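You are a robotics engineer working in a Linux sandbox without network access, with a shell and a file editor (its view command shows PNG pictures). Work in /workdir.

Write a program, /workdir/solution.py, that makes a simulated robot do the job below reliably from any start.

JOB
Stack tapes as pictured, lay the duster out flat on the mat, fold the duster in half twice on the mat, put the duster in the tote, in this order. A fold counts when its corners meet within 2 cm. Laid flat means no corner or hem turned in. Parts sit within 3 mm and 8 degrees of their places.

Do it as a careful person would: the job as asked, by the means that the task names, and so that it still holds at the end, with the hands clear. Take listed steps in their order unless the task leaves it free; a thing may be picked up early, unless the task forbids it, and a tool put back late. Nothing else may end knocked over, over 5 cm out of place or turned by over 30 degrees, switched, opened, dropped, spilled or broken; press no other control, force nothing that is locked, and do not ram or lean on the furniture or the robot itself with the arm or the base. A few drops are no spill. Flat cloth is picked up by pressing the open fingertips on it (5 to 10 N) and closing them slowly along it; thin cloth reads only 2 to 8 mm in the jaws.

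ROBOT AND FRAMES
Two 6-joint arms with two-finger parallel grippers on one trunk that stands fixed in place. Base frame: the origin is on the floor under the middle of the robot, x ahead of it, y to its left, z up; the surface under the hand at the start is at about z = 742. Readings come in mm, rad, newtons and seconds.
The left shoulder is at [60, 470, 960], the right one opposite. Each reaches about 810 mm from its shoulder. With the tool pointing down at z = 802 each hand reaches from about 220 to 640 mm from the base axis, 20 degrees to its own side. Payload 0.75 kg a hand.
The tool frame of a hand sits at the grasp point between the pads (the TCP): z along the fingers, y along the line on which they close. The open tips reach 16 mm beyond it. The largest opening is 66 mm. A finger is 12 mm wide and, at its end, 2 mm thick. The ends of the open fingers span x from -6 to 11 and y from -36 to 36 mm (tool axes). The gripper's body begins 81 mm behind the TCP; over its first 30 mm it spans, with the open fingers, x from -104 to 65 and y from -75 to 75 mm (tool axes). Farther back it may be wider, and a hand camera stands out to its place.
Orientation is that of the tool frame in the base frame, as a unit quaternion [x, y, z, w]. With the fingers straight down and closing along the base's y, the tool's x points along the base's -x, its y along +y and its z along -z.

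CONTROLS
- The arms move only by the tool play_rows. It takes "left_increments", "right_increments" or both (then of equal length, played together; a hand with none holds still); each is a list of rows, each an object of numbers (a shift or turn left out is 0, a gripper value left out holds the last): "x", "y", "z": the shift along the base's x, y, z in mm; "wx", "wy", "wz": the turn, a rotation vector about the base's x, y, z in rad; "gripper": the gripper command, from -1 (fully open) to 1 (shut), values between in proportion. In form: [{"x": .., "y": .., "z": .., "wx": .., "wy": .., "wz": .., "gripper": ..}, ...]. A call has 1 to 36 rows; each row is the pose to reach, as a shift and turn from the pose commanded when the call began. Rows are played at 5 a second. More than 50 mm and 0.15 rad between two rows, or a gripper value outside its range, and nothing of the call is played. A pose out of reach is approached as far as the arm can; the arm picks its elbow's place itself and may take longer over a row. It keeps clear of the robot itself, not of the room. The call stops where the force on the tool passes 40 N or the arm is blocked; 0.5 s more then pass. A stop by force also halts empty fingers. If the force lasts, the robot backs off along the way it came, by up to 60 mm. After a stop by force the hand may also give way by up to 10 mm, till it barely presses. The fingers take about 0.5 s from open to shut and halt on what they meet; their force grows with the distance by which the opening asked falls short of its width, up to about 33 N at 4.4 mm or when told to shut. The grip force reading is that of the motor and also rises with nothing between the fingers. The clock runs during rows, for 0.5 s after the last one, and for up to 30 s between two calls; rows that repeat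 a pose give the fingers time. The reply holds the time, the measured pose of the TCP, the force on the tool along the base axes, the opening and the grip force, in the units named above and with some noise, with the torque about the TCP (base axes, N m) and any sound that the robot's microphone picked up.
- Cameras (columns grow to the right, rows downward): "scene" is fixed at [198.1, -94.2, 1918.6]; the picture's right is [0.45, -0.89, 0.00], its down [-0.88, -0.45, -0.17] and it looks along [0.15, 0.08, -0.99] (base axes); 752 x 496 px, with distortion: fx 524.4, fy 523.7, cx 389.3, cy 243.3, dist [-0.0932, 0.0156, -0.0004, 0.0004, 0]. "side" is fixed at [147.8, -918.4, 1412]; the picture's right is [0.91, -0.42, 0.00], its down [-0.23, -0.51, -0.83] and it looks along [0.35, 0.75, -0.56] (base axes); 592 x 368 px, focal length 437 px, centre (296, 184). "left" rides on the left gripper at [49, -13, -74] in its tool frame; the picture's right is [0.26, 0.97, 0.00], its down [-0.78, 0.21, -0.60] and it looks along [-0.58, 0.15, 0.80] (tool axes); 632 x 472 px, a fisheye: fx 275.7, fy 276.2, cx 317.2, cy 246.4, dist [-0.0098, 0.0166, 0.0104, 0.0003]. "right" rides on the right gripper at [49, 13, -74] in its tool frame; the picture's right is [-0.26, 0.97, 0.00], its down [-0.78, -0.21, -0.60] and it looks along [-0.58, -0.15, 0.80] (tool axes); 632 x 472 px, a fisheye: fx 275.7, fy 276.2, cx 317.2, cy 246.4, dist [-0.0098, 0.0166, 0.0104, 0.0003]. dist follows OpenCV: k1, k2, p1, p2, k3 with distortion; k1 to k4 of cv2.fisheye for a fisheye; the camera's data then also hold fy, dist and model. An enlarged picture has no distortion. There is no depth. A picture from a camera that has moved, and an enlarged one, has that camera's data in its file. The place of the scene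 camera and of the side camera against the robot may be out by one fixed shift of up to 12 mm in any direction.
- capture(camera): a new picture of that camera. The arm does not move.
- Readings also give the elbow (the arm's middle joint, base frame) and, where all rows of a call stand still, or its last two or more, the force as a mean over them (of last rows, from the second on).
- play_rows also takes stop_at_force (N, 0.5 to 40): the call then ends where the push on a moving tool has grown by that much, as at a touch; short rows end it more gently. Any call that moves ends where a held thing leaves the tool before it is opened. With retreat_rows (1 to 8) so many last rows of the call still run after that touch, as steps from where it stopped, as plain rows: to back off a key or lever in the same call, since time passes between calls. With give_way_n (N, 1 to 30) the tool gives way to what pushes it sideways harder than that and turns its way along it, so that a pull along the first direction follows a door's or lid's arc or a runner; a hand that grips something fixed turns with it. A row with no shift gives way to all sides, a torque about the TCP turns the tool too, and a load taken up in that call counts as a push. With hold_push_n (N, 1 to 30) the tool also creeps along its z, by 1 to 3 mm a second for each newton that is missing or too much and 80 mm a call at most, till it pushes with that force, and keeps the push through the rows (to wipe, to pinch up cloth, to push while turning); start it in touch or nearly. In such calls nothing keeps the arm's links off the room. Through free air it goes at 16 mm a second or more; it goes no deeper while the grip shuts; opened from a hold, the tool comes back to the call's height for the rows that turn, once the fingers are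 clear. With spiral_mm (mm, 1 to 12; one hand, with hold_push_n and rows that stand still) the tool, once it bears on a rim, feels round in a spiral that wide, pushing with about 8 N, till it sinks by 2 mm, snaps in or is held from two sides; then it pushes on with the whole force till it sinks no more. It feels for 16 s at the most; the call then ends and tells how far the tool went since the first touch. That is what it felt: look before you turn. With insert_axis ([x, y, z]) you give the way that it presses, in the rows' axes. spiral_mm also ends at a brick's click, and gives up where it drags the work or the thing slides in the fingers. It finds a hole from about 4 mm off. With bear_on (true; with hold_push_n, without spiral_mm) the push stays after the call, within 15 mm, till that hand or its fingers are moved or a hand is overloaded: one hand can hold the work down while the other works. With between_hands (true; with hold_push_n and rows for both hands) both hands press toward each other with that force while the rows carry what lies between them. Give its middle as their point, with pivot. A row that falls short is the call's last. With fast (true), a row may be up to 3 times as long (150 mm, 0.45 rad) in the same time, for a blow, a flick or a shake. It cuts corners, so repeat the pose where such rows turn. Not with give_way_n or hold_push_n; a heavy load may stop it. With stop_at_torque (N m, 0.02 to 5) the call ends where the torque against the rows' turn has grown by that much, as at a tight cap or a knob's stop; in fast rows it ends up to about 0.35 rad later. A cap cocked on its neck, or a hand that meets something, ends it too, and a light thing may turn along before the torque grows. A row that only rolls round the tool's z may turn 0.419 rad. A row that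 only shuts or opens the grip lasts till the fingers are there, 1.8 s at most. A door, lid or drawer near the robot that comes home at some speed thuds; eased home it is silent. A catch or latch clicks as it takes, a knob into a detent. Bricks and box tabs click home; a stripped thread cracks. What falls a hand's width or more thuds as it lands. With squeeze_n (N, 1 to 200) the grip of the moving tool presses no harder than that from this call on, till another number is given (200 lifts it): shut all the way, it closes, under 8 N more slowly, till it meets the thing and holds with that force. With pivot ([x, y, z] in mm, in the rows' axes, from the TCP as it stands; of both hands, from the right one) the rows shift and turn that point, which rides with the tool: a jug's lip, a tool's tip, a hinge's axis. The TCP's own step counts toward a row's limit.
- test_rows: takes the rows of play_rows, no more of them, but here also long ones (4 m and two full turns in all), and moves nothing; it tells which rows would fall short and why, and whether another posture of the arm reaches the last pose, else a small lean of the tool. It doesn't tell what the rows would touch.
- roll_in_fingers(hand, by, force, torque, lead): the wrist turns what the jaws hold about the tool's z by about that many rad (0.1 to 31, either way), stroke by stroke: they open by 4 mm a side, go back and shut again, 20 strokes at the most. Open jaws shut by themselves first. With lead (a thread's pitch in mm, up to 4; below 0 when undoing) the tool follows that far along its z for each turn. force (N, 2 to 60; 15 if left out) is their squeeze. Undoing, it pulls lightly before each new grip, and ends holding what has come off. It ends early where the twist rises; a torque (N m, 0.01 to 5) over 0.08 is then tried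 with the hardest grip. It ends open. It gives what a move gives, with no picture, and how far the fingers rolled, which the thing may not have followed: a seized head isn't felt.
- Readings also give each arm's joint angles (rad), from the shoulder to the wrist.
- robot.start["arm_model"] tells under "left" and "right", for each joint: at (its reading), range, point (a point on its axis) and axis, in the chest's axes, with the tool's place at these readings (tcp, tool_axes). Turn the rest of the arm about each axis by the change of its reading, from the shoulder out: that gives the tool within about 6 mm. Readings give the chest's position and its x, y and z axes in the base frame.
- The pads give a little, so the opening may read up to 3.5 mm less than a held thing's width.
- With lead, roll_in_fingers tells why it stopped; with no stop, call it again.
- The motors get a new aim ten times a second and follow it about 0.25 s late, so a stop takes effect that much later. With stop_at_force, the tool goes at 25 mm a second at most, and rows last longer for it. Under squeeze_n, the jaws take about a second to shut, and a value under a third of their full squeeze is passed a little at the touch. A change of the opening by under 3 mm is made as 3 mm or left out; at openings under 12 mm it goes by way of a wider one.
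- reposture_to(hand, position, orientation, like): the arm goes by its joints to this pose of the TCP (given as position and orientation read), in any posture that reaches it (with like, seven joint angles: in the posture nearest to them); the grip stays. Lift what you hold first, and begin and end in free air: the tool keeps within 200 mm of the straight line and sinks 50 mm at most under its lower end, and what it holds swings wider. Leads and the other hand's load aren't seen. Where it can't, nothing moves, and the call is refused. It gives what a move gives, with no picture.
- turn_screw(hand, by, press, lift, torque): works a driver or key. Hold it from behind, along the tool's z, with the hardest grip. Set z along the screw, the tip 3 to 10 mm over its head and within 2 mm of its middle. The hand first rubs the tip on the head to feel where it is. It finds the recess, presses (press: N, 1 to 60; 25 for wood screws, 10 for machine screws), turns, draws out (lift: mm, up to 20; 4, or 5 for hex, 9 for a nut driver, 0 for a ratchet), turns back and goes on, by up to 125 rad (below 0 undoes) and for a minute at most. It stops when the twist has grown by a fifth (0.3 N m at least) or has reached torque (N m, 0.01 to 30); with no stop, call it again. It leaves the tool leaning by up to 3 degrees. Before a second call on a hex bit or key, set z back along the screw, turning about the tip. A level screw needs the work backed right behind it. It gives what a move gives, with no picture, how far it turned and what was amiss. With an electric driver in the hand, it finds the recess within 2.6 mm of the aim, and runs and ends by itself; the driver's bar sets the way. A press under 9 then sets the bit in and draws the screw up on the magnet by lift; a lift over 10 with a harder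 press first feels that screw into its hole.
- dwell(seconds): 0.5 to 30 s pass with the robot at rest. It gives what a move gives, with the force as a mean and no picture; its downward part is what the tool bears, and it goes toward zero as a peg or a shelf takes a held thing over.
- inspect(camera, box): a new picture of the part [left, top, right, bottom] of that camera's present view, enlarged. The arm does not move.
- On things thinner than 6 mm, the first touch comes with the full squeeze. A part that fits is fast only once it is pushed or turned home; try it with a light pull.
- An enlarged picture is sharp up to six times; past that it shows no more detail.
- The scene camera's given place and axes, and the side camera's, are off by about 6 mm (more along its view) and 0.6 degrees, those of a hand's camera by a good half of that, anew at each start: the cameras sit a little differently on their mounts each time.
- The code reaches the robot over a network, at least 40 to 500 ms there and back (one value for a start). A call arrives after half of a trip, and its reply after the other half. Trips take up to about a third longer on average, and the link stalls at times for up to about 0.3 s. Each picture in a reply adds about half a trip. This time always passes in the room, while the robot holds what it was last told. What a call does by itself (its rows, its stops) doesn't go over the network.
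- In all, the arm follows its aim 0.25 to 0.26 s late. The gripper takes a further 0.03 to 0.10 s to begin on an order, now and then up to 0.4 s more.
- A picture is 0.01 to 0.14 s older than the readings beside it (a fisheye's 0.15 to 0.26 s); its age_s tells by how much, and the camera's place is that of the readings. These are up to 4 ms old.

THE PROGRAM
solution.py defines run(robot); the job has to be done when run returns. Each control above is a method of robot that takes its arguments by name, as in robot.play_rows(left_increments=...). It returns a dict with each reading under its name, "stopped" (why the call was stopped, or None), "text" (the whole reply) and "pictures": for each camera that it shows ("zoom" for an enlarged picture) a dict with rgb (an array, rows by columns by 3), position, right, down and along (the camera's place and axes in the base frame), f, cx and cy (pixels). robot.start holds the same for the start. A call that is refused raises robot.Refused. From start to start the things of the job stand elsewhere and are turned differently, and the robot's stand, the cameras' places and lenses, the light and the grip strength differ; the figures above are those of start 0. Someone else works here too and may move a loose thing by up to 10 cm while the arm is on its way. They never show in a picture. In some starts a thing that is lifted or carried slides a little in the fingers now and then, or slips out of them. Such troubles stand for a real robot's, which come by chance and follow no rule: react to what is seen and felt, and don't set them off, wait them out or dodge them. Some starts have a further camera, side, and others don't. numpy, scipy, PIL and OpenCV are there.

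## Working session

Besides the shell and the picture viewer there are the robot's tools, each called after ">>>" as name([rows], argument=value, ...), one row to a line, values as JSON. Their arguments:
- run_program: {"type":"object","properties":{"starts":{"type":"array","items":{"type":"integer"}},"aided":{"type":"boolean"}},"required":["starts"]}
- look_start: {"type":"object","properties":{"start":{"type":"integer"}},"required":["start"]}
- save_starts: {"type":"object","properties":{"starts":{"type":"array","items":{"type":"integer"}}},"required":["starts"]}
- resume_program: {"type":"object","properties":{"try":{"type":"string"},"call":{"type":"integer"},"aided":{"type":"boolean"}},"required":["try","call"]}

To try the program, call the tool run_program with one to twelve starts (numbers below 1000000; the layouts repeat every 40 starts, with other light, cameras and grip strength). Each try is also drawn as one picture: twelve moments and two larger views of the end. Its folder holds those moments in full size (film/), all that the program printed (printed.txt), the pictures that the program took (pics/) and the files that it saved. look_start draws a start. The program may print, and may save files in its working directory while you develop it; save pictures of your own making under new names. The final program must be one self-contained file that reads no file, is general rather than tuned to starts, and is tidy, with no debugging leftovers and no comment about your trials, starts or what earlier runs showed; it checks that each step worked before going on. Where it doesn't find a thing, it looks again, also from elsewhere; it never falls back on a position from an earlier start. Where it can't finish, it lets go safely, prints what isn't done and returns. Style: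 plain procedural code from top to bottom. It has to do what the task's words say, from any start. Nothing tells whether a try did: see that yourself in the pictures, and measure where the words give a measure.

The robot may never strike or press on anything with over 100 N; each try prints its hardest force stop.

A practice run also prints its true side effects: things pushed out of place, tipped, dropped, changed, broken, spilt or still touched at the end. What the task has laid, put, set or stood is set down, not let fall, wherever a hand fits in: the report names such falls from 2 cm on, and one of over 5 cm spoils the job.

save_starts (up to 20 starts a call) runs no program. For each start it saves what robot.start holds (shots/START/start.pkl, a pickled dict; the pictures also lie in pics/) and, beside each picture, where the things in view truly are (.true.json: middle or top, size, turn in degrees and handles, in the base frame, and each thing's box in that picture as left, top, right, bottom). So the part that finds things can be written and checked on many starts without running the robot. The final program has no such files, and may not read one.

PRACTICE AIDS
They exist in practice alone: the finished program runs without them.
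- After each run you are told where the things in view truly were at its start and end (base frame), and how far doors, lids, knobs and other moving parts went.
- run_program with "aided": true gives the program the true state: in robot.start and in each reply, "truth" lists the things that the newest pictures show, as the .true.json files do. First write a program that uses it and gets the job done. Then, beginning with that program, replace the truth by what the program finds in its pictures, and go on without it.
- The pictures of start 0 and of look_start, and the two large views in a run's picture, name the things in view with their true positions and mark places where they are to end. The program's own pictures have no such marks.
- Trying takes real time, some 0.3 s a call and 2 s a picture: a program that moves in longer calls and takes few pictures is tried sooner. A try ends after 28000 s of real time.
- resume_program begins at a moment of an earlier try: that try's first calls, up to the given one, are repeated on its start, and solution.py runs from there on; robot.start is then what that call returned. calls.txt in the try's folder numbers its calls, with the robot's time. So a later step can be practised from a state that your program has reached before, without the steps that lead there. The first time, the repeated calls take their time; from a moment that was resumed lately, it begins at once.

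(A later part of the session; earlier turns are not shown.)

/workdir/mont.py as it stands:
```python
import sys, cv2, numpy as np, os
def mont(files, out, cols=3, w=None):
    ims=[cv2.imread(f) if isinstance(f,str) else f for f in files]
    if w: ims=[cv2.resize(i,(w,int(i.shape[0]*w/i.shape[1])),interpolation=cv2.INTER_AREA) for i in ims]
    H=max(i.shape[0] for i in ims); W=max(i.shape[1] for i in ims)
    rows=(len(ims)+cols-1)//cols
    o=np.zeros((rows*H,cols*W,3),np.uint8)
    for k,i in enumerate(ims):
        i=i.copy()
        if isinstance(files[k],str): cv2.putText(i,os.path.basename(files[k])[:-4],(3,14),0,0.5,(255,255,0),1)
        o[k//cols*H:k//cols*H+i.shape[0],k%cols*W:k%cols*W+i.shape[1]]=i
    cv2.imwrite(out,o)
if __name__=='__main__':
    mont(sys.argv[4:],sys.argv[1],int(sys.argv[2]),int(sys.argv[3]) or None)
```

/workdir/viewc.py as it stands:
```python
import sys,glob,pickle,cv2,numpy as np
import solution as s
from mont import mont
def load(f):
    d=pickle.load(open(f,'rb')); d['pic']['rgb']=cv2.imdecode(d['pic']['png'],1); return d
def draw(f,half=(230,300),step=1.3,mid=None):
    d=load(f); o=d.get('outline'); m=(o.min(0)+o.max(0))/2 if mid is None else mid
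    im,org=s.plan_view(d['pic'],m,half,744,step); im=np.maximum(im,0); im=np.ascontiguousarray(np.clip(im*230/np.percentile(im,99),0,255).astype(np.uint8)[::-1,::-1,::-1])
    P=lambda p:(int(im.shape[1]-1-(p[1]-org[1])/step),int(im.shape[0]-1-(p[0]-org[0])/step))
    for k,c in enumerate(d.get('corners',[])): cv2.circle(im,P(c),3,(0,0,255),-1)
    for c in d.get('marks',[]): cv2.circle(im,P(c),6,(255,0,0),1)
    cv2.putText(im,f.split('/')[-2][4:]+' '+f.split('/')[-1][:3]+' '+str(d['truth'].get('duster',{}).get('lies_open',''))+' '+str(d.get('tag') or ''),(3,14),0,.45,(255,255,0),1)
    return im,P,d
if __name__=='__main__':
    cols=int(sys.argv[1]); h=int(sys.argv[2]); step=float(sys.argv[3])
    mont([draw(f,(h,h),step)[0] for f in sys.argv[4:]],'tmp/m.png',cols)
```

```bash
cd /workdir && cat src/d_calib.py src/e_tapes.py
```

```text
# ---------------------------------------------------------------- the mat and the calibration

def on_mat(x, y):
    """The place x ahead of and y to the left of the mat's middle, along the mat's own edges."""
    middle, yaw = state["mat"]
    return middle + x * heading(yaw) + y * across(heading(yaw))


def mat_outline(mat):
    """Points on the mat's rim, with the rim's direction and its outward normal."""
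    middle, yaw = mat
    axes = np.array([heading(yaw), across(heading(yaw))])
    corners = middle + (MAT_HALF * [[-1, -1], [1, -1], [1, 1], [-1, 1]]) @ axes
    shares = np.linspace(0.03, 0.97, 24)
    points = np.array([at(a + s * (b - a), MAT_Z) for a, b in zip(corners, np.roll(corners, -1, 0)) for s in shares])
    tangents = np.repeat(unit(np.c_[np.roll(corners, -1, 0) - corners, np.zeros(4)]), len(shares), 0)
    return points, tangents, np.cross(tangents, UP)


def mat_edge(pic, pose, width, mat=None):
    """The mat's rim as the picture shows it: grey within, bright without."""
    dim, strong = smooth(pic["rgb"].min(2), 0.8), smooth(pic["rgb"].max(2), 0.8)
    white = np.percentile(dim, 88)

    def strength(lines):
        low, high = sample(dim, lines), sample(strong, lines)
        inside, outside = low[:, :-12], low[:, 12:]
        fits = (inside > 0.15 * white) & (inside < 0.68 * outside) & (outside > 0.45 * white)
        return rise(low) * (fits & (high[:, :-12] < 1.7 * inside))

    points, tangents, normals = mat_outline(mat or state["mat"])
    pixels, normals = edge_normals(pic, points, tangents, normals, pose)
    pixels, height = strongest_steps(pixels, normals, width, strength)
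    seen = height > 0.04 * white
    return points[seen], pixels[seen], normals[seen]


def find_mat(pic):
    """The mat's middle and yaw: the grey rectangle with bright table all round."""
    step = 4.0
    colours, origin = plan_view(pic, (500, 0), 700, MAT_Z, step)
    grey = np.log(np.maximum(colours.min(2), 0) + 15)
    inner, outer = (tuple(int(v) for v in (2 * MAT_HALF[::-1] + margin) / step) for margin in (0, 32))
    core = tuple(v - 8 for v in inner)
    centre = (grey.shape[1] - 1) / 2
    best = (-np.inf,)
    for yaw in np.radians(np.arange(-45, 46, 2)):
        warp = cv2.getRotationMatrix2D((centre, centre), -np.degrees(yaw), 1)
        turned = cv2.warpAffine(grey, warp, grey.shape[::-1], borderMode=cv2.BORDER_REPLICATE)
        sums = [cv2.boxFilter(turned, -1, size, normalize=False) for size in (core, inner, outer)]
        areas = [np.prod(size) for size in (core, inner, outer)]
        score = (sums[2] - sums[1]) / (areas[2] - areas[1]) - (sums[1] - sums[0]) / (areas[1] - areas[0])
        row, column = np.unravel_index(score.argmax(), score.shape)
        if score.max() > best[0]:
            column, row = cv2.invertAffineTransform(warp) @ (column, row, 1)
            best = (score.max(), origin + step * np.array([row, column]), yaw)
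    if best[0] < 0.25:
        return None
    values = np.r_[best[1], best[2]]
    for width in (8, 4):
        _, pixels, normals = edge = mat_edge(pic, pic["pose"], width, (values[:2], values[2]))
        local = (edge[0][:, :2] - values[:2]) @ np.array([heading(values[2]), across(heading(values[2]))]).T

        def misfit(v):
            places = v[:2] + local @ np.array([heading(v[2]), across(heading(v[2]))])
            return edge_misfit(pic, (np.c_[places, np.full(len(places), MAT_Z)], pixels, normals), pic["pose"])

        if len(pixels) < 40:
            return None
        values = least_squares(misfit, values, loss="soft_l1", x_scale=[1, 1, 0.005]).x
    return values[:2], values[2]


def calibrate_scene():
    """Find the mat, then set the scene camera's pose so that the mat's rim fits its enlarged picture."""
    for _ in range(3):
        state["scene"] = look("scene")
        state["mat"] = find_mat(state["scene"])
        if state["mat"]:
            break
    else:
        raise Unfinished("the mat was not found")
    place, axes = state["scene_pose"] = state["scene"]["pose"]
    middle = at(state["mat"][0], MAT_Z)
    pic = look_closely(middle, 280)

    def posed(v):
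        return middle + turn(v[3:]) @ (place - middle) + v[:3], turn(v[3:]) @ axes

    values = np.zeros(6)
    for width in (10, 4):
        edge = mat_edge(pic, posed(values), width)
        values = least_squares(lambda v: np.r_[edge_misfit(pic, edge, posed(v)), v[:3] / 20, v[3:] / 0.012],
                               values, loss="soft_l1", f_scale=0.5, x_scale=[1] * 3 + [0.002] * 3).x
    state["scene"]["pose"] = state["scene_pose"] = posed(values)


def finger_outline():
    """Points on the edges of the open fingers that the hand camera sees against the room (tool frame)."""
    points, tangents, normals = [], [], []
    for side in (-1, 1):
        edges = [((0, 33 * side, 16), (1, 0, 0), (0, -side, 0), np.linspace(2, 8, 6)),
                 ((0, 33 * side, 16), (-0.356, 0.097 * side, -1), (0, -side, 0), np.linspace(3, 28, 8)),
                 ((9.8, 34.9 * side, 16), (0.197, 0.448 * side, -1), (1, 0, 0), np.linspace(3, 25, 8))]
        for start, tangent, normal, distances in edges:
            points += [np.add(start, np.multiply(tangent, d)) for d in distances]
            tangents += [tangent] * len(distances)
            normals += [normal] * len(distances)
    return np.array(points), np.array(tangents, float), np.array(normals, float)


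def camera_in_tool(pic):
    place, rotation = pic["read"]
    return rotation.T @ (pic["given"][0] - place), rotation.T @ pic["given"][1]


def finger_edge(pics):
    """The fingers' edges in a hand's pictures, which tell how the camera sits on its mount."""
    pic = pics[-1]
    grey = smooth(np.sort([p["rgb"].mean(2) for p in pics], axis=0)[-2:].mean(0), 0.7)
    place, axes = camera_in_tool(pic)
    points, tangents, normals = finger_outline()
    shifts = np.mgrid[-12:12.1:1, -12:12.1:1, -12:12.1:2].reshape(3, -1).T @ axes.T
    seen = [sample(np.log(grey + 10), project(pic, ((points + side * normals)[None] - shifts[:, None]).reshape(-1, 3),
                                              (place, axes))) for side in (1.2, -1.2)]
    pose = place + shifts[np.nan_to_num(seen[0] - seen[1]).reshape(len(shifts), -1).mean(1).argmax()], axes
    pixels, normals = edge_normals(pic, points, tangents, normals, pose)
    pixels, _ = strongest_steps(pixels, normals, 6, lambda lines: rise(sample(grey, lines)))
    return pic, (points, pixels, normals)


ERROR_SPREAD = np.array([0.012] * 3 + [0.035] * 3 + [0.008, 0.008, 0.015] + [15, 15, 4] + [4] * 3 + [0.006] * 3)


def fit_errors(hand, slack=0.5):
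    """Fit the arm's errors to all that its camera has seen of the mat's rim and of the fingers."""
    def misfit(scaled):
        errors = scaled * ERROR_SPREAD
        parts = [edge_misfit(pic, pic["edge"], hand_camera_pose(pic, errors)) for pic in state["views"][hand]]
        if hand in state["fingers"]:
            pic, edge = state["fingers"][hand]
            parts.append(0.5 * edge_misfit(pic, edge, mounted(camera_in_tool(pic), errors)))
        misses = np.concatenate(parts)
        return np.r_[slack * np.sign(misses) * np.sqrt(np.log1p((misses / slack) ** 2)), 0.5 * scaled]

    state["errors"][hand] = ERROR_SPREAD * least_squares(misfit, state["errors"][hand] / ERROR_SPREAD, max_nfev=15).x


def calibrate_hand(hand):
    """Look at the mat from several poses and fit the arm's errors."""
    side = SIDE[hand]
    views = state["views"][hand]
    for x, y, height, twist, lean in ((-150, 150, 230, 0.0, 0.0), (-160, 130, 140, -0.9, 0.0), (-160, -20, 150, -0.3, 0.3),
                                      (-60, 60, 190, 0.5, 0.45), (-40, 180, 130, 0.9, 0.0), (20, 150, 150, 0.0, 0.3)):
        point = at(on_mat(x, side * y), MAT_Z + height)
        yaw = outward(hand, point) - side * twist
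        move({hand: [reaching(hand, point, yaw, lean)]}, step=45, rest=4, widths={hand: OPENING})
        trust_reading(hand, 0.3)
        views.append(look(hand))
    state["fingers"][hand] = finger_edge(views)
    for width in (45, 25, 10, 4):
        for pic in views:
            pic["edge"] = mat_edge(pic, hand_camera_pose(pic, state["errors"][hand]), width)
        fit_errors(hand, max(0.6, width / 6))
    misses = np.concatenate([edge_misfit(pic, pic["edge"], hand_camera_pose(pic, state["errors"][hand])) for pic in views])
    return (abs(misses) < 1.5).sum() > 150


def begin(robot):
    state.clear()
    start = robot.start
    state.update(robot=robot, reading=start, fingers={}, views={hand: [] for hand in HANDS},
                 errors={hand: np.zeros(18) for hand in HANDS},
                 shoulder={hand: np.add(start["chest position"], start["arm_model"][hand]["point"][1]) for hand in HANDS})
    state["aim"] = {hand: read_pose(hand) for hand in HANDS}


def calibrate():
    park()
    calibrate_scene()
    for hand in HANDS:
        if not any(calibrate_hand(hand) for _ in range(2)):
            raise Unfinished("the %s hand could not be calibrated" % hand)
        park([hand])


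# ---------------------------------------------------------------- seeing the tapes and the tote

def colour_of(rgb):
    """A colour's name, by its hue, which glare does not change."""
    red, green, blue = rgb - rgb.min()
    if max(red, green, blue) < (0.38 if blue > green else 0.25) * (rgb.max() + 20):
        return "black"
    return "blue" if blue > max(red, green) else "green" if green > 2 * red else "red" if red > 2.5 * green else "yellow"


def circle(centre, radius, rotation=np.eye(3), count=48):
    angles = np.linspace(0, 2 * np.pi, count, endpoint=False)
    return centre + radius * np.column_stack([np.cos(angles), np.sin(angles), 0 * angles]) @ rotation.T


def colour_around(pic, centre):
    """The colour of most of the face of a tape whose top has this centre."""
    pixels = project(pic, circle(centre, 23.5))
    colours = np.column_stack([sample(smooth(pic["rgb"][..., i], 1), pixels) for i in range(3)])
    names = [colour_of(rgb) for rgb in colours if np.isfinite(rgb).all()] or [None]
    return max(set(names), key=names.count)


def core_shade(colours):
    """Brightness in which a tape's cardboard core stands out from its face, whatever its colour."""
    return np.log(np.maximum(colours.min(-1), 0) + 15)


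def peg_shade(colours):
    """Brightness in which the peg's top stands out from the chamfer round it."""
    return 3 * np.log(np.maximum(colours[..., :2].mean(-1), 0) + 15)


def tape_evidence(shade_at):
    """Along one radius: a core brighter than the hole, and either brighter than the face or a rim further out."""
    hole, core, face, rim, beyond = (shade_at(radius) for radius in (13.9, 16.7, 19.5, 26.5, 31.5))
    return np.clip(core - hole, -0.3, 0.3) + np.clip(np.maximum(core - face, abs(rim - beyond) - abs(face - rim)), -0.3, 0.3)


def held_tape_evidence(shade_at):
    """Along one radius: a core brighter than the face, whatever shows through the hole."""
    return np.clip(2 * (shade_at(16.7) - shade_at(19.3)), -0.6, 0.6)


def peg_evidence(shade_at):
    """Along one radius: an even top, a darker chamfer and then something else."""
    middle, top, chamfer, beyond = (shade_at(radius) for radius in (7.5, 10.0, 12.7, 15.6))
    return 1.3 * np.clip(top - chamfer - abs(middle - top), -0.3, 0.3) + 0.7 * np.minimum(abs(beyond - chamfer), 0.3)


def find_rings(pic, shade, evidence, middle, half, z):
    """Centres of the round things on the level z near middle that give evidence all round, best first."""
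    step, margin = 0.8, 42
    colours, origin = plan_view(pic, middle, np.add(half, margin * step), z, step)
    values = shade(smooth(colours, 0.6))
    rows, columns = np.subtract(values.shape, 2 * margin)

    def shifted(offset):
        row, column = margin + np.round(offset / step).astype(int)
        return values[row:row + rows, column:column + columns]

    score = smooth(np.mean([evidence(lambda radius: shifted(radius * heading(angle)))
                            for angle in np.linspace(0, 2 * np.pi, 24, endpoint=False)], axis=0), 0.8)
    peaks = np.argwhere((score > 0.33) & (score == cv2.dilate(score, np.ones((51, 51), np.uint8))))
    if DEV.get('scores') is not None: DEV['scores'].append(np.sort(score[score == cv2.dilate(score, np.ones((51, 51), np.uint8))])[::-1][:6])  # DEV
    return [at(origin + step * (peak + margin), z) for peak in sorted(peaks, key=lambda peak: -score[tuple(peak)])]


def fit_ring(pic, shade, radius, centre, rotation, freedoms):
    """Refine the pose of a circle that is bright within; freedoms lists the shifts (0 to 2) and turns (3 to 5) to vary."""
    values = smooth(shade(pic["rgb"].astype(np.float32)), 1.0)

    def posed(free):
        change = np.zeros(6)
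        change[freedoms] = free
        return centre + rotation @ change[:3], rotation @ turn(change[3:] / 20)

    def contrast(free):
        place, axes = posed(free)
        inner, outer = (sample(values, project(pic, circle(place, radius + gap, axes))) for gap in (-0.6, 0.6))
        return np.nan_to_num(np.tanh(1.5 * (inner - outer))).mean()

    free = np.zeros(len(freedoms))
    for size in (2.0, 0.7):
        simplex = np.vstack([free, free + size * np.eye(len(free))])
        free = minimize(lambda v: -contrast(v), free, method="Nelder-Mead",
                        options=dict(initial_simplex=simplex, xatol=0.03, fatol=1e-4)).x
    return (*posed(free), contrast(free))


def find_tapes(pic, middle, half, z=MAT_Z + TAPE_HEIGHT - 1):
    """The centre of each tape's top, by colour."""
    tapes = {}
    for centre in find_rings(pic, core_shade, tape_evidence, middle, half, z):
        tapes.setdefault(colour_around(pic, centre), centre)
    return tapes


def find_tote(pic):
    """The tote's middle and the yaw of its long side, or None."""
    colours, origin = plan_view(pic, on_mat(0, -335), 330, TOTE_RIM_Z, 2.0)
    red, green, blue = np.moveaxis(colours, -1, 0)
    mask = ((blue - red > 0.3 * (blue + 15)) & (blue > green)).astype(np.uint8)
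    mask = cv2.morphologyEx(mask, cv2.MORPH_OPEN, np.ones((2, 2), np.uint8))
    for contour in cv2.findContours(mask, cv2.RETR_EXTERNAL, cv2.CHAIN_APPROX_SIMPLE)[0]:
        middle, size, angle = cv2.minAreaRect((origin + 2 * contour[:, 0, ::-1] - 1).astype(np.float32))
        if max(size) > 200 and DEV.get('scores') is not None: DEV['scores'].append(np.round(size))  # DEV
        if np.allclose(sorted(size)[::-1], 2 * TOTE_HALF, atol=22):
            return np.array(middle), wrap(np.radians(angle + 90 * (size[1] > size[0])), np.pi)
    return None


def tote_point(x, y):
    middle, yaw = state["tote"]
    return middle + x * heading(yaw) + y * across(heading(yaw))


def see_tote():
    """Clear the view and note where the tote stands now."""
    park()
    for pic in (lambda: look("scene"), lambda: look_closely(at(on_mat(0, -335), MAT_Z), 330), lambda: look("right")):
        state["tote"] = find_tote(pic())
        if state["tote"]:
            return
    raise Unfinished("the tote was not found")


def is_stacked(level):
    """Whether the tape of this level shows on the peg."""
    top = at(tote_point(-PEG_OFFSET, 0), TOTE_FLOOR_Z + (level + 1) * TAPE_HEIGHT)
    return colour_around(look_closely(top, 90), top) == TAPE_ORDER[level]


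def see_tapes(colour):
    """The loose tapes, searched for until the one of this colour is among them."""
    tapes = {}
    for camera, y in (("scene", 330), ("scene", -160), ("left", 350), ("left", 80), ("right", -100), ("right", -335)):
        middle = at(on_mat(0, y), MAT_Z)
        if camera in HANDS:
            move({camera: [reaching(camera, at(on_mat(0, y), 940))]}, step=45, rest=2)
        found = find_tapes(look(camera) if camera in HANDS else look_closely(middle, 330), middle, (220, 290))
        tapes.update({name: top for name, top in found.items() if norm(top[:2] - tote_point(-PEG_OFFSET, 0)) > 30})
        park()
        if colour in tapes:
            return tapes
    raise Unfinished("the %s tape was not found" % colour)


# ---------------------------------------------------------------- stacking the tapes

def handover_spot():
    """A place on the mat that both hands reach."""
    return np.array([on_mat(-130, 0)[0], state["shoulder"]["right"][1] + 455])


def tape_grip(hand, top, obstacles):
    """The rotation in which the hand can take the tape with most room for its fingers, or None."""
    obstacles = obstacles[norm(obstacles - top[:2]) > TAPE_RADIUS + 3]
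    spot = at(handover_spot(), MAT_Z)
    needed = least_lean(hand, spot, outward(hand, spot), spare=30) if hand == "left" else 0.0
    options = []
    for twist in np.linspace(-1.5, 1.5, 21):
        yaw = outward(hand, top) + twist
        lean = least_lean(hand, at(top, MAT_Z), yaw, most=0.6, spare=14)
        if lean is not None:
            room = min(norm(obstacles - top[:2] - side * 36 * across(heading(yaw))).min() for side in (-1, 1))
            options.append((max(0, 17 - room) + 2 * abs(twist) + 5 * lean, yaw, max(lean, needed)))
    return tool(*min(options)[1:]) if options else None


def obstacles_round(colour, tapes):
    """Points on the outline of everything that a finger should not land on."""
    walls = [(-160, -115), (160, -115), (160, 115), (-160, 115), (-160, -115), (-70, -115), (-70, 115)]
    parts = [line(tote_point(*a), tote_point(*b), 60) for a, b in zip(walls, walls[1:])]
    parts.append(circle(at(tote_point(-PEG_OFFSET, 0), 0), TAPE_RADIUS)[:, :2])
    parts += [circle(top, TAPE_RADIUS)[:, :2] for name, top in tapes.items() if name != colour]
    duster = cloth_outline(state["scene"], on_mat(0, 100), (260, 560))
    return np.vstack(parts + ([] if duster is None else [duster]))


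def holds_tape(hand):
    return 50 < grip_width(hand) < 61


def held_tape(hand):
    """The pose of the held tape's top."""
    place, rotation = where(hand)
    return place + rotation @ state["held"][0], rotation @ state["held"][1]


def note_held_tape(hand, top, axes):
    place, rotation = where(hand)
    state["held"] = rotation.T @ (top - place), rotation.T @ axes


def measure_held_tape(hand, pic):
    """See how the tape sits in the fingers now."""
    top, axes = held_tape(hand)
    guesses = [centre for drop in (0, 4, 8, 12, -4)
               for centre in find_rings(pic, core_shade, held_tape_evidence, top, 14, top[2] - drop)[:1]]
    fits = [fit_ring(pic, core_shade, CORE_RADIUS, centre, axes, [0, 1, 2, 4]) for centre in guesses]
    if fits:
        note_held_tape(hand, *max(fits, key=lambda fit: fit[2])[:2])
    note('held', hand, len(fits), state['held'][0], np.degrees(np.arcsin(state['held'][1][0, 2])).round(1), [round(float(f[2]), 2) for f in fits])  # DEV


def tape_pose(hand, xy, z):
    """The hand's pose that holds the tape level over xy with its underside at z."""
    rotation = turn(outward(hand, xy) * UP) @ state["held"][1].T
    return at(xy, z + TAPE_HEIGHT) - rotation @ state["held"][0], rotation


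def carry_tape(hand, stops, step=30.0, rest=0, **options):
    """Take the tape through stops (xy, underside); tells whether it is still held."""
    move({hand: [tape_pose(hand, *stop) for stop in stops]}, step, rest, **options)
    return holds_tape(hand)


def underside(hand):
    return held_tape(hand)[0][2] - TAPE_HEIGHT


def pick_tape(hand, colour, tapes):
    """Grip the tape across its rim; tells whether that worked."""
    for _ in range(4):
        top = tapes[colour]
        rotation = tape_grip(hand, top, obstacles_round(colour, tapes))
        if rotation is None:
            return False
        route = [reaching(hand, at(top, 860), yaw_of(rotation))] if tip(hand)[2] > 860 else []
        move({hand: route + [tip_pose(top + 42 * UP, rotation)]}, rest=1, widths={hand: OPENING})
        seen = find_tapes(look(hand), top, 130)
        note('pick', hand, colour, top, seen.get(colour), 'twist %.2f' % wrap(yaw_of(rotation) - outward(hand, top)), 'lean %.2f' % norm(tilt_of(rotation)))  # DEV
        if colour not in seen:
            return False
        tapes.update(seen)
        if norm(seen[colour] - top) < 10:
            break
    else:
        return False
    top = tapes[colour]
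    grip = at(top[:2] + 1.5 * heading(outward(hand, top)), top[2] - 15)
    trust_reading(hand)
    move({hand: [tip_pose(grip + 25 * UP, rotation)]}, step=12, rest=1)
    settle({hand: tip_pose(grip + 23 * UP, rotation)}, 2.0, 5.0, 2)
    trust_reading(hand)
    move({hand: [tip_pose(grip, rotation)]}, step=12, rest=1)
    show(hand, 'round tape %s' % grip)  # DEV
    if tip(hand)[2] > grip[2] + 6:
        return False
    set_grip({hand: 0.0}, 3)
    note_held_tape(hand, top, turn(yaw_of(rotation) * UP))
    return holds_tape(hand)


def lower_tape(hand, xy, z):
    """Lower the held tape until its underside rests at z; tells whether it got there."""
    for _ in range(3):
        state["aim"][hand][0][2] = read_pose(hand)[0][2]
        if not carry_tape(hand, [(xy, z - 1.5)], 10, 1, stop_at_force=20):
            return False
        show(hand, 'lowered %.1f' % (underside(hand) - z))  # DEV
        if underside(hand) < z + 3:
            return True
    return False


def hand_over_tape():
    """The left hand sets its tape down where the right one reaches it."""
    spot, here = handover_spot(), held_tape("left")[0][:2]
    if not carry_tape("left", [(here, MAT_Z + 50), ((spot[0], 0.7 * here[1] + 0.3 * spot[1]), MAT_Z + 42), (spot, MAT_Z + 30)], rest=1):
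        return False
    measure_held_tape("left", look("left"))
    return lower_tape("left", spot, MAT_Z) or holds_tape("left")


def find_peg():
    """With a tape in the right hand, look straight down on the peg; its place, or None."""
    rough = tote_point(-PEG_OFFSET, 0)
    view, here = rough + 45 * heading(outward("right", rough)), held_tape("right")[0][:2]
    beside = view + unit(here - view) * min(norm(here - view), 170)
    way = [(here, MAT_Z + 50), (beside, MAT_Z + 60)] if underside("right") < PEG_TOP_Z else []
    if not carry_tape("right", way + [(beside if way else here, PEG_TOP_Z + 35), (view, PEG_TOP_Z + 24)], rest=1):
        return None
    pic = look("right")
    measure_held_tape("right", pic)
    keep_pic('peg', pic)  # DEV
    for centre in find_rings(pic, peg_shade, peg_evidence, rough, 20, PEG_TOP_Z):
        return fit_ring(pic, peg_shade, PEG_TOP_RADIUS, centre, np.eye(3), [0, 1])[0][:2]
    return None


def thread_tape(level):
    """Slide the right hand's tape down the peg onto the stack; tells whether it got there."""
    for _ in range(4):
        peg = find_peg()
        note('peg', peg, tote_point(-PEG_OFFSET, 0))  # DEV
        if not holds_tape("right"):
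            return False
        if peg is None:
            carry_tape("right", [(on_mat(-100, -100), PEG_TOP_Z + 30)])
            state["tote"] = find_tote(look("scene")) or state["tote"]
            continue
        trust_reading("right")
        carry_tape("right", [(peg, PEG_TOP_Z + 12)], 20, 1)
        settle({"right": tape_pose("right", peg, PEG_TOP_Z + 7)}, 1.2, 4.0, 3)
        trust_reading("right")
        note('over peg', held_tape('right')[0] - at(peg, PEG_TOP_Z + 19))  # DEV
        if not carry_tape("right", [(peg, PEG_TOP_Z - 12)], 7, 1, stop_at_force=15):
            return False
        note('on peg', held_tape('right')[0] - at(peg, PEG_TOP_Z + 19)); show('right')  # DEV
        if underside("right") < PEG_TOP_Z - 7 and lower_tape("right", peg, TOTE_FLOOR_Z + level * TAPE_HEIGHT):
            return True
        carry_tape("right", [(held_tape("right")[0][:2], PEG_TOP_Z + 40)], 15)
    if holds_tape("right"):
        carry_tape("right", [(handover_spot(), PEG_TOP_Z + 30), (handover_spot(), MAT_Z + 25)])
        lower_tape("right", handover_spot(), MAT_Z)
    return False


def leave_tape(hand):
    """Open the hand and lift it straight off."""
    if grip_width(hand) < 62:
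        set_grip({hand: OPENING}, 2)
    here, yaw = tip(hand), yaw_of(aimed(hand)[1])
    move({hand: [raised(aimed(hand), 40), reaching(hand, at(here, max(here[2] + 40, 875)), yaw)]}, step=25)


def stack_tape(level):
    colour = TAPE_ORDER[level]
    for _ in range(8):
        see_tote()
        if is_stacked(level):
            return
        state["scene"] = look("scene")
        tapes = see_tapes(colour)
        top = tapes[colour]
        if least_lean("right", at(top, MAT_Z), outward("right", top), most=0.2, spare=8) is None:
            passed = pick_tape("left", colour, tapes) and hand_over_tape()
            leave_tape("left")
            if not passed:
                continue
            tapes[colour] = at(handover_spot(), MAT_Z + TAPE_HEIGHT)
            park()
        if pick_tape("right", colour, tapes):
            thread_tape(level)
        leave_tape("right")
    raise Unfinished("the %s tape could not be put on the peg" % colour)
```

```bash
cd /workdir && cat src/f_cloth.py
```

```text
# ---------------------------------------------------------------- seeing the duster

def yellowness(colours):
    red, green, blue = np.moveaxis(colours, -1, 0)
    return (np.minimum(red, 1.15 * green) - blue) / (np.maximum(red, green) + 20) * (green > 0.5 * red)


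def cloth_outline(pic, middle, half, z=MAT_Z + 2):
    """The outline of the largest yellow patch, anticlockwise with a point every mm, or None."""
    colours, origin = plan_view(pic, middle, half, z, 1.0)
    mask = (smooth(yellowness(colours), 0.8) > 0.3).astype(np.uint8)
    mask = cv2.morphologyEx(mask, cv2.MORPH_OPEN, np.ones((3, 3), np.uint8))
    contours = cv2.findContours(mask, cv2.RETR_EXTERNAL, cv2.CHAIN_APPROX_NONE)[0]
    if not contours or max(map(cv2.contourArea, contours)) < 6000:
        return None
    points = max(contours, key=cv2.contourArea)[:, 0, ::-1] + origin
    if cv2.contourArea(points.astype(np.float32), True) < 0:
        points = points[::-1]
    points = gaussian_filter1d(points, 1.2, axis=0, mode="wrap")
    closed = np.vstack([points, points[:1]])
    run = np.r_[0, np.cumsum(norm(np.diff(closed, axis=0)))]
    return np.column_stack([np.interp(np.arange(0, run[-1], 1.0), run, closed[:, i]) for i in (0, 1)])


def see_duster():
    """Clear the view and return the duster's outline."""
    park()
    for camera in ("scene", "scene", "left", "right"):
        rough = cloth_outline(look(camera), on_mat(0, 60), (280, 600))
        if rough is None:
            continue
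        middle = (rough.min(0) + rough.max(0)) / 2
        radius = norm(rough - middle).max() + 25
        pic = look_closely(at(middle, MAT_Z), radius)
        outline = cloth_outline(pic, middle, radius)
        if outline is not None:
            log_cloth(pic, outline)  # DEV
            return outline
    raise Unfinished("the duster was not found")


def openness(outline):
    """The share of the whole duster's area that the outline holds."""
    return cv2.contourArea(outline.astype(np.float32)) / DUSTER_SIDE ** 2


def angles_along(outline, span):
    """The inner angle at each point of the outline, between the points span mm before and after it."""
    before, after = np.roll(outline, span, 0) - outline, np.roll(outline, -span, 0) - outline
    return (bearing(before.T) - bearing(after.T)) % (2 * np.pi)


def find_corners(outline, widest=2.2):
    """Indices of the outline's convex corners."""
    angles = angles_along(outline, 14)
    return np.flatnonzero((angles < widest) & (angles == minimum_filter1d(angles, 25, mode="wrap")))


def stretch(outline, first, last):
    """The part of the outline from one index to another."""
    return np.roll(outline, -first, 0)[:(last - first) % len(outline) + 1]


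def bulge(points):
    """How far points stray from the line between the first and the last."""
    return abs((points - points[0]) @ across(unit(points[-1] - points[0]))).max()


def spot_at(outline, index, inset=None):
    """A place to pinch just inside the outline, and the direction that leads inward there."""
    inset = inset or DEV.get('inset', 26)
    point, before, after = (outline[(index + step) % len(outline)] for step in (0, -28, 28))
    inward = unit(unit(before - point) + unit(after - point) + 0.5 * across(unit(after - before)))
    return point + inset * inward, inward


def hem_spot(outline, index, inset=12.0):
    """A place to pinch just inside a straight part of the outline, and the direction that leads inward there."""
    point, before, after = (outline[(index + step) % len(outline)] for step in (0, -15, 15))
    inward = across(unit(after - before))
    return point + inset * inward, inward


def fit_box(outline):
    """The corners, anticlockwise, where the four main sides of a roughly oblong outline meet."""
    corners = cv2.boxPoints(cv2.minAreaRect(outline.astype(np.float32))).astype(float)
    corners = corners if cv2.contourArea(corners.astype(np.float32), True) > 0 else corners[::-1]
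    for _ in range(2):
        ends = [norm(outline - corner).argmin() for corner in corners]
        lines = []
        for first, last in zip(ends, np.roll(ends, -1)):
            side = stretch(outline, first, last)
            side = side[len(side) // 7:len(side) - len(side) // 7]
            if len(side) < 20:
                return corners
            lines.append(cv2.fitLine(side.astype(np.float32), cv2.DIST_HUBER, 0, 0.01, 0.01).reshape(2, 2))
        for k in range(4):
            (way, point), (next_way, next_point) = lines[k - 1], lines[k]
            if abs(across(next_way) @ way) > 0.5:
                corners[k] = point + way * (across(next_way) @ (next_point - point)) / (across(next_way) @ way)
    return corners


def box_misfit(outline, corners):
    """How far the outline stays from each corner, and how far it strays from the sides."""
    polygon = corners.astype(np.float32)
    strays = [abs(cv2.pointPolygonTest(polygon, (float(x), float(y)), True)) for x, y in outline[::3]]
    return np.array([norm(outline - corner).min() for corner in corners]), max(strays)


def from_mat(points):
    """Places in the mat's own axes."""
    middle, yaw = state["mat"]
    return (np.asarray(points)[..., :2] - middle) @ np.array([heading(yaw), across(heading(yaw))]).T


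def lies_flat(outline):
    """Whether the outline is the whole square, with every corner out."""
    corners = fit_box(outline)
    gaps, stray = box_misfit(outline, corners)
    sides = norm(corners - np.roll(corners, 1, 0))
    note('flat? open %.3f' % openness(outline), 'sides', sides, 'gaps', gaps, 'stray %.1f' % stray, 'at', from_mat(corners).round().tolist())  # DEV
    return openness(outline) > 0.95 and sides.min() > 0.965 * DUSTER_SIDE and gaps.max() < 8 and stray < 7


# ---------------------------------------------------------------- handling the duster

def pinch_rotation(hand, xy, yaw):
    """A rotation near yaw (or its reverse) with which both fingertips reach the table at xy, or None."""
    ahead = outward(hand, xy)
    twist = wrap(yaw - ahead, np.pi)
    options = []
    for share in np.linspace(1, 0, 7):
        lean = least_lean(hand, at(xy, MAT_Z), ahead + share * twist, spare=8)
        if lean is not None:
            options.append((lean + 0.35 * (1 - share) * abs(twist), ahead + share * twist, lean))
    return tool(*min(options)[1:]) if options else None


def can_pinch(hand, xy, most=0.76):
    return least_lean(hand, at(xy, MAT_Z), outward(hand, xy), most=most, spare=8) is not None


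def holds_cloth(hands):
    return all(0.6 < grip_width(hand) < 20 for hand in hands)


def roll_of(hand):
    """The slope of the line between the two fingertips."""
    return np.arcsin(where(hand)[1][2, 1])


def press(rolls, push, rows=3):
    """Press the fingertips on the cloth at these slopes; returns each hand's slope and height."""
    paths = {}
    for hand, roll in rolls.items():
        place, rotation = aimed(hand)
        axis = unit(np.cross(rotation[:, 1], UP))
        paths[hand] = [tip_pose(place + rotation @ TIP, turn(np.clip(roll - roll_of(hand), -0.14, 0.14) * axis) @ rotation)] * rows
    play(paths, hold_push_n=push)
    return {hand: np.array([roll_of(hand), tip(hand)[2]]) for hand in rolls}


def bed_fingers(hands, push):
    """Rock the pressing hands to find the slope at which they sink lowest, where both fingertips bear."""
    rolls = {hand: 0.0 for hand in hands}
    press(rolls, push, 7)
    for _ in range(2):
        up, down = (press({hand: rolls[hand] + rock for hand in hands}, push) for rock in (0.065, -0.065))
        shifts = {hand: (up[hand][0] + down[hand][0]) / 2 - (up[hand][1] - down[hand][1]) / grip_width(hand) - rolls[hand] for hand in hands}
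        rolls = {hand: rolls[hand] + np.clip(shifts[hand], -0.07, 0.07) for hand in hands}
        note('bed', {h: (np.degrees([up[h][0], down[h][0], rolls[h]]).round(1).tolist(), round(float(up[h][1]), 2), round(float(down[h][1]), 2)) for h in hands})  # DEV
        if max(map(abs, shifts.values())) < 0.04:
            break
    for _ in range(3):
        got = press(rolls, push)
        note('  got', {h: (round(float(np.degrees(got[h][0])), 1), round(float(got[h][1]), 2)) for h in hands})  # DEV
        if max(abs(roll_of(hand) - rolls[hand]) for hand in hands) < 0.008:
            break


def touch_down(spots, width):
    """Lower the fingertips, width apart, onto spots (hand: (xy, direction across which they close))."""
    rotations = {hand: pinch_rotation(hand, xy, bearing(ridge)) for hand, (xy, ridge) in spots.items()}
    move({hand: [reaching(hand, at(xy, MAT_Z + 130), yaw_of(rotations[hand])), tip_pose(at(xy, MAT_Z + 70), rotations[hand])]
          for hand, (xy, _) in spots.items()}, widths={hand: width for hand in spots})
    for height in (34, 16, 1):
        for hand in spots:
            trust_reading(hand)
        move({hand: [tip_pose(at(xy, MAT_Z + height), rotations[hand])] for hand, (xy, _) in spots.items()}, step=12)
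    for hand in spots: show(hand, 'near %s' % (tip(hand) - at(spots[hand][0], MAT_Z)))  # DEV


def lift_off(hands, height=45.0):
    """Take the push off the hands and raise them clear."""
    move({hand: [raised(aimed(hand), height)] for hand in hands}, step=12, rest=1)
    for hand in hands:
        trust_reading(hand)


def pinch(spots, width=54.0, push=8.0):
    """Pinch up the cloth at spots (hand: (xy, direction of the ridge)); tells whether every hand has it."""
    touch_down(spots, width)
    bed_fingers(spots, push)
    openings = np.r_[np.arange(width - 6, 11.9, -6), 0]
    play({hand: [aimed(hand)] * len(openings) for hand in spots}, {hand: openings for hand in spots})
    for hand in spots: log_pinch(hand, spots[hand], where(hand)[1])  # DEV
    lift_off(spots)
    for hand in spots: show(hand, 'lifted')  # DEV
    return holds_cloth(spots)


def stroke(lines, push=3.0, width=24.0):
    """Slide the pressing fingertips along lines (hand: (from, to))."""
    touch_down({hand: (start, heading(outward(hand, start))) for hand, (start, _) in lines.items()}, width)
    play({hand: [aimed(hand)] * 5 for hand in lines}, hold_push_n=push)
    count = int(max(norm(end - start) for start, end in lines.values()) / 8) + 1
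    paths = {hand: [reaching(hand, at(xy, tip(hand)[2]), yaw_of(aimed(hand)[1]), norm(tilt_of(aimed(hand)[1])) - 0.02)
                    for xy in line(tip(hand)[:2], end, count)] for hand, (_, end) in lines.items()}
    play(paths, hold_push_n=push)
    for hand in lines: show(hand, 'stroked %s' % (tip(hand)[:2] - lines[hand][1]))  # DEV
    lift_off(lines)


def carry(routes, yaws, step=25.0, rest=0):
    """Take the fingertips through points (hand: list), turning the hands evenly to yaws on the way."""
    poses = {}
    for hand, points in routes.items():
        place, rotation = aimed(hand)
        start = outward(hand, place) + wrap(yaw_of(rotation) - outward(hand, place))
        shares = np.arange(1, len(points) + 1) / len(points)
        poses[hand] = []
        for point, share in zip(points, shares):
            twist = np.clip(start + share * (yaws[hand] - start) - outward(hand, point), -2.5, 2.5)
            poses[hand].append(reaching(hand, point, outward(hand, point) + twist))
    return move(poses, step, rest)


def hand_yaw(hand):
    """The hand's yaw, counted from its arm's bearing so that it tells how far the wrist is wound."""
    place, rotation = aimed(hand)
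    return outward(hand, place) + wrap(yaw_of(rotation) - outward(hand, place))


def let_go(hands, width=32.0):
    """Open the fingers slowly, which smooths the pinched ridge, and lift the hands off."""
    steps = np.linspace(14, width, 4)
    play({hand: [aimed(hand)] * len(steps) for hand in hands}, {hand: steps for hand in hands})
    carry({hand: [tip(hand) + 80 * UP] for hand in hands}, {hand: hand_yaw(hand) for hand in hands}, 20)


def set_down(points, width=42.0, push=3.0, slide=None):
    """Press the pinched cloth on the mat at points (hand: xy), smooth the pleat out by opening, and lift off."""
    rotations = {hand: pinch_rotation(hand, xy[:2], hand_yaw(hand)) for hand, xy in points.items()}
    rotations = {hand: rotation if rotation[:, 1] @ aimed(hand)[1][:, 1] > 0 else rotation @ turn(np.pi * UP) for hand, rotation in rotations.items()}
    for height in (6, 0):
        for hand in points:
            trust_reading(hand)
        move({hand: [tip_pose(at(xy, MAT_Z + height), rotations[hand])] for hand, xy in points.items()}, step=10)
    play({hand: [aimed(hand)] * 5 for hand in points}, hold_push_n=push)
    for hand in points: show(hand, 'set %s roll %.1f' % (tip(hand)[:2] - points[hand][:2], np.degrees(roll_of(hand))))  # DEV
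    openings = np.linspace(12, width, 6)
    slide = np.zeros(2) if slide is None else slide
    play({hand: [(aimed(hand)[0] + at(slide * opening / width, 0), aimed(hand)[1]) for opening in openings] for hand in points},
         {hand: openings for hand in points})
    lift_off(points, 60)


def hang_and_trail(spot):
    """Lift the duster by one spot until it hangs free and trail it down leftward, which lays a corner bare."""
    x = on_mat(-70, 0)[0]
    start = next(at((x, y), MAT_Z + 405) for y in np.arange(on_mat(0, -160)[1], 400, 10)
                 if least_lean("left", at((x, y), MAT_Z + 405), 0, outward("left", (x, y)), 1.15, 8) is not None)
    end = at(start[:2] + (25, 460), MAT_Z + 8)
    pinch({"left": spot})
    yaw = hand_yaw("left") + bearing(start - end) - bearing(spot[1])
    yaws = {"left": outward("left", end) + np.clip(wrap(yaw - outward("left", end)), -1.8, 1.8)}
    top = at(spot[0] + 0.3 * (start[:2] - spot[0]), start[2])
    carry({"left": line(tip("left"), top, 4) + line(top, start, 4)}, yaws, 35, 5)
    carry({"left": line(start, end, 8)}, yaws)
    let_go(["left"])


def fetch(spot):
    """The right hand draws the duster to where the left one reaches it."""
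    pinch({"right": spot})
    goal = at((on_mat(-60, 0)[0], 90), MAT_Z + 8)
    carry({"right": [tip("right") + 160 * UP, goal + 160 * UP, goal]}, {"right": outward("right", goal)})
    let_go(["right"])


def pull(hand):
    """The force across the arm's plane, where the joints' friction hardly shows."""
    force = np.array(state["reading"].get(hand + "_mean force", state["reading"][hand + "_wrist_force"]))
    return -SIDE[hand] * force[:2] @ across(heading(outward(hand, tip(hand))))


def hands_apart(middle, direction, span):
    """The two hands' points, span apart about middle, the left one along direction."""
    return {hand: middle + at(SIDE[hand] * span / 2 * direction, 0) for hand in HANDS}


def carry_both(stages, yaws, step=25.0, rest=0):
    return carry({hand: [stage[hand] for stage in stages] for hand in HANDS}, yaws, step, rest)


def spread(spots, by_corners):
    """Lift the duster by two spots (hand: (xy, inward)), draw it taut and trail it down over the mat."""
    if not pinch(spots, **DEV.get('pinch', {})):
        return let_go(HANDS)
    held = tip("left") - tip("right")
    middle, span = (tip("left") + tip("right")) / 2, norm(held[:2]) - 8
    sideways = across(heading(state["mat"][1]))
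    swing = wrap(bearing(sideways) - bearing(held))
    yaws = {hand: hand_yaw(hand) + swing for hand in HANDS}
    body = spots["left"][1] + spots["right"][1]
    away = DEV.get("away", not by_corners or body @ across(held) > 0)
    side = np.clip(-state["mat"][0][1], -25, 25)
    depth = 285 if by_corners else 255
    high = at(on_mat(-40, side if by_corners else max(side, 0)), MAT_Z + depth + 35)
    carry_both([hands_apart(at(middle[:2] + share ** 2 * (high - middle)[:2], MAT_Z + (depth + 35) * min(1, 1.3 * share)),
                            heading(bearing(held) + swing * share ** 2), span) for share in np.linspace(0.15, 1, 7)], yaws, 30, 3)
    while pull("left") + pull("right") < 3.5 and span < 420:
        span += 10
        carry_both([hands_apart(high, sideways, span)], yaws, 30, 2)
    note('taut', round(span), round(norm(tip('left') - tip('right')), 1), 'pull %.1f %.1f' % (pull('left'), pull('right')), grip_width('left'), grip_width('right'), 'away', away, 'swing %.2f' % swing)  # DEV
    span = norm(tip("left") - tip("right")) - 3
    side = max(side, span / 2 - 180)

    def furthest(limit, height, most):
        return next(x for x in range(limit, -200, -5) if all(
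            least_lean(hand, point, yaws[hand], outward(hand, point), most, 8) is not None
            for hand, point in hands_apart(at(on_mat(x, side), MAT_Z + height), sideways, span).items()))

    first, last = (-190, furthest(125 if by_corners else 110, 0, 0.72)) if away else (furthest(180, depth, 1.2), -150)
    start, end = at(on_mat(first, side), MAT_Z + depth), at(on_mat(last, side), MAT_Z + 8)
    carry_both([hands_apart(point, sideways, span) for point in line(high, start + 25 * UP, 3)], yaws, 25, 5)
    carry_both([hands_apart(point, sideways, span) for point in line(start, end, 8)], yaws, 25, 1)
    for hand in HANDS: show(hand, 'down %d %d' % (first, last))  # DEV
    keep_state('down')  # DEV
    set_down(hands_apart(end, sideways, span), **DEV.get('set', {}))


def share_out(first, second):
    """The two spots dealt to the hands in the way that suits them best, with its cost; or None."""
    options = []
    for left, right in ((first, second), (second, first)):
        swing = abs(wrap(bearing(left[0] - right[0]) - np.pi / 2))
        if swing < 1.9 and can_pinch("left", left[0]) and can_pinch("right", right[0]):
            options.append((swing, dict(left=left, right=right)))
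    return min(options, key=lambda option: option[0]) if options else None


def hem_spots(outline):
    """Spots at two corners that have a whole straight hem between them, or None."""
    corners = find_corners(outline, 2.0)
    angles = angles_along(outline, 30)
    options = []
    for first in corners:
        for last in corners:
            hem = stretch(outline, first, last)
            length = norm(hem[-1] - hem[0])
            if not 0.88 < length / DUSTER_SIDE < 1.06 or len(hem) > 1.2 * length or bulge(hem) > 24:
                continue
            dealt = share_out(hem_spot(outline, first + DEV.get("along", 38)), hem_spot(outline, last - DEV.get("along", 38)))
            if dealt:
                doubt = abs(length - 0.99 * DUSTER_SIDE) / 10 + bulge(hem) / 8 + abs(angles[[first, last]] - np.pi / 2).sum() / 0.3
                options.append((doubt + 0.5 * dealt[0], dealt[1]))
    note('hems', np.round(sorted(o[0] for o in options), 1))  # DEV
    return min(options, key=lambda option: option[0])[1] if options else None


def slant_spots(outline):
    """Where the outline spans a diagonal: a spot at one end, and one on a hem some way short of the other."""
    thinned = outline[::2]
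    lengths = norm(thinned[:, None] - thinned[None])
    ends = 2 * np.array(np.unravel_index(lengths.argmax(), lengths.shape))
    note('diameter', lengths.max().round())  # DEV
    if lengths.max() < 1.28 * DUSTER_SIDE:
        return None
    options = []
    for corner, opposite in (ends, ends[::-1]):
        axis = unit(outline[opposite] - outline[corner])
        for step in (-110, -90, -70, 70, 90, 110):
            index = (opposite + step) % len(outline)
            aside = abs((outline[index] - outline[opposite]) @ across(axis))
            dealt = share_out(spot_at(outline, corner), spot_at(outline, index, 14))
            if dealt and aside > 0.5 * abs(step):
                crooked = bulge(stretch(outline, *((opposite, index) if step > 0 else (index, opposite))))
                options.append((abs(aside / abs(step) - 0.71) * 100 + 2 * crooked - 0.3 * aside + 5 * dealt[0], dealt[1]))
    return min(options, key=lambda option: option[0])[1] if options else None


def loose_end(hand, outline, spurned):
    """The spot within the hand's reach that is most likely a corner, or None."""
    middle = outline.mean(0)
    angles = angles_along(outline, 20)
    merit = norm(outline - middle) - 25 * abs(angles - np.pi / 2)
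    for place in spurned:
        merit -= 150 * (norm(outline - place) < 70)
    for index in np.argsort(-merit)[::3]:
        if can_pinch(hand, spot_at(outline, index)[0], 0.64):
            return spot_at(outline, index)
    return None


def lay_flat():
    """Open the duster step by step until it lies flat on the mat; its outline."""
    history, spurned = [], []
    for _ in range(9):
        outline = see_duster()
        if lies_flat(outline):
            return outline
        spots = hem_spots(outline) if openness(outline) > 0.53 else None
        slant = None if spots or history[-1:] == ["slant"] else slant_spots(outline)
        history.append("hem" if spots else "slant" if slant else "hang")
        note('ACTION', history[-1])  # DEV
        if spots or slant:
            spread(spots or slant, bool(spots))
            spurned = []
        elif loose_end("left", outline, spurned):
            hang_and_trail(loose_end("left", outline, spurned))
            spurned = [state["aim"]["left"][0][:2]]
        elif loose_end("right", outline, []):
            fetch(loose_end("right", outline, []))
        else:
            break
    raise Unfinished("the duster could not be laid flat")
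```

```bash
cd /workdir && cat src/dev.py mk.sh v.py; ls exp* 2>/dev/null; ls runs
```

```text
# ---------------------------------------------------------------- DEV ONLY
import time, pickle, sys, traceback, os
np.set_printoptions(suppress=True, linewidth=200, precision=1)
DEV = {'t0': time.time(), 'n': 0, 'truth': {}, 'log': None}
def note(*a):
    if DEV['log'] is None: DEV['log'] = open('notes.txt', 'w')
    print('[%d %.0fs %.0fr]' % (DEV['n'], state['reading'].get('time_s', 0), time.time() - DEV['t0']), *a, file=DEV['log'], flush=True)
class Spy:
    def __init__(s, r): s.r = r; s.start = r.start; s.Refused = r.Refused
    def __getattr__(s, n):
        f = getattr(s.r, n)
        def g(**k):
            DEV['n'] += 1
            r = f(**k)
            for t in r.get('truth') or []:
                DEV['truth'][t['name'] + ('_box' if t['name'] == 'tote' and 'centre' in t else '')] = t
            if r.get('stopped'): note('stopped:', r['stopped'])
            extra = [l for l in r['text'].split('\n') if not l.startswith(('left_', 'right_', 'chest', 'time_s', 'taken', 'stopped')) and 'times; it' not in l and 'joints allow' not in l and 'stops so far' not in l]
            if extra: note('said:', ' | '.join(extra))
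            return r
        return g
def show(hand, tag=''):
    r = state['reading']; p, R = where(hand); a = aimed(hand)
    note(tag, hand, 'tip', tip(hand), 'lag', p - a[0], np.degrees(turn_between(a[1], R)), 'F', r.get(hand + '_mean force', r[hand + '_wrist_force']), 'w', grip_width(hand), 'gf', r[hand + '_grip_force'])
def true_to_world(p):
    m = DEV['truth']['mat']; p = np.array(p, float)
    return at(on_mat(*(p[:2] - m['top'][:2])), p[2])
def true_corners():
    return np.array([true_to_world(p) for p in DEV['truth']['duster']['own_corners']])
def keep(name, obj):
    pickle.dump(obj, open(name + '.pkl', 'wb'))
def keep_pic(name, pic, **k):
    q = {a: b for a, b in pic.items() if a != 'rgb'}; q['png'] = cv2.imencode('.png', pic['rgb'])[1]
    keep('%03d_%s' % (DEV['n'], name), dict(pic=q, truth=dict(DEV['truth']), mat=state.get('mat'), **k))
def keep_state(name='state'):
    st = {k: v for k, v in state.items() if k not in ('robot', 'reading', 'views', 'fingers')}
    st['views'] = {h: [{a: b for a, b in p.items() if a != 'rgb'} for p in state['views'][h]] for h in HANDS}
    st['fingers'] = {h: ({a: b for a, b in p.items() if a != 'rgb'}, e) for h, (p, e) in state['fingers'].items()}
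    keep('%03d_%s' % (DEV['n'], name), (st, DEV['truth'], DEV['n']))
def load_state(robot, path):
    st, tr, n = pickle.load(open(path, 'rb')); state.update(st); state['robot'] = robot; state['reading'] = robot.start; DEV['truth'] = tr; DEV['n'] = n
def cal_report():
    note('mat', state['mat'][0], np.degrees(state['mat'][1]), 'true', DEV['truth'].get('mat', {}).get('top'), 'scene', state['scene_pose'][0] - given_pose(state['scene'])[0], np.degrees(turn_between(given_pose(state['scene'])[1], state['scene_pose'][1])))
    for h in HANDS:
        e = state['errors'][h]
        ms = [edge_misfit(p, p['edge'], hand_camera_pose(p, e)) for p in state['views'][h]]
        p, ed = state['fingers'][h]
        note(h, np.degrees(e[:9]), e[9:15], np.degrees(e[15:]), [(len(m), round(float(np.median(abs(m))), 2)) for m in ms], 'fing %.2f' % np.median(abs(edge_misfit(p, ed, mounted(camera_in_tool(p), e)))))


def guarded(f):
    def g(robot):
        try: f(Spy(robot))
        except Exception as e:
            note(traceback.format_exc()); print('EXC', repr(e), traceback.extract_tb(e.__traceback__)[-1][1:3])
    return g
def log_cloth(pic, outline):
    if 'duster' in DEV['truth']:
        keep_pic('cloth', pic, outline=outline, corners=true_corners(), tag=DEV.get('tag'))
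        note('cloth open %.2f' % openness(outline), DEV['truth']['duster']['lies_open'], np.c_[from_mat(true_corners()), true_corners()[:, 2]].round().astype(int).tolist())
    else:
        keep_pic('cloth', pic, outline=outline, tag=DEV.get('tag')); note('cloth open %.2f' % openness(outline))
    keep_state()
def log_pinch(hand, spot, rot):
    d = np.sort(norm(true_corners()[:, :2] - spot[0]))[:2] if 'duster' in DEV['truth'] else None
    note('pinch', hand, from_mat(spot[0]), 'off', tip(hand) - at(spot[0], MAT_Z), 'ridge %.2f lean %.2f' % (wrap(yaw_of(rot) - bearing(spot[1]), np.pi), norm(tilt_of(rot))), 'w', grip_width(hand), 'corner', d)
def snap(hand, tag, box=(200, 70, 460, 270)):
    keep_pic('p_' + tag, dict(state['robot'].inspect(camera=hand, box=list(box))['pictures']['zoom']))
def named_corners(o):
    c = fit_box(o); m = from_mat(c) - from_mat(c).mean(0)
    return {k: c[np.argmax(m @ v)] for k, v in dict(nl=(-1, 1), nr=(-1, -1), fl=(1, 1), fr=(1, -1)).items()}
#!/bin/bash
cd /workdir; cat src/[a-z]_*.py src/dev.py ${1:-exp.py} > solution.py; python3 -m py_compile solution.py; date
import sys,glob,cv2,numpy as np
from viewc import load,draw
from mont import mont
# v.py COLS SIZE files : cloth plan views and raw pictures in one montage
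size=int(sys.argv[2]); ims=[]
for f in sys.argv[3:]:
    if f.endswith('_cloth.pkl'): im=draw(f,(215,215),430/size)[0]
    elif f.endswith('.png'): im=cv2.imread(f)
    else:
        d=load(f); im=d['pic']['rgb'][:,:,::-1].astype(np.float32); im=np.ascontiguousarray(np.clip(im*235/np.percentile(im,99.5),0,255).astype(np.uint8))
        cv2.putText(im,f.split('/')[-2][:3]+' '+f.split('/')[-1][:-4],(3,24),0,.8,(255,255,0),2)
    k=size/max(im.shape[:2]); ims.append(cv2.resize(im,None,fx=k,fy=k,interpolation=cv2.INTER_AREA))
mont(ims,'tmp/m.png',int(sys.argv[1]))
exp.py
002_start0
003_start0
003_start1
003_start17
003_start3
004_start0
004_start1
004_start17
004_start3
005_start0
005_start1
005_start10
005_start17
005_start3
005_start7
006_start10
007_start0
007_start11
007_start17
007_start2
007_start4
007_start5
007_start6
007_start8
008_start0
008_start1
008_start10
008_start17
008_start3
008_start4
008_start5
008_start6
008_start7
009_start4
009_start6
010_start0
010_start1
010_start10
010_start12
010_start17
010_start3
010_start5
010_start7
011_start0
012_start0
013_start0
014_start0
015_start0
016_start0
017_start0
018_start0
019_start0
020_start0
021_start0
022_start0
```

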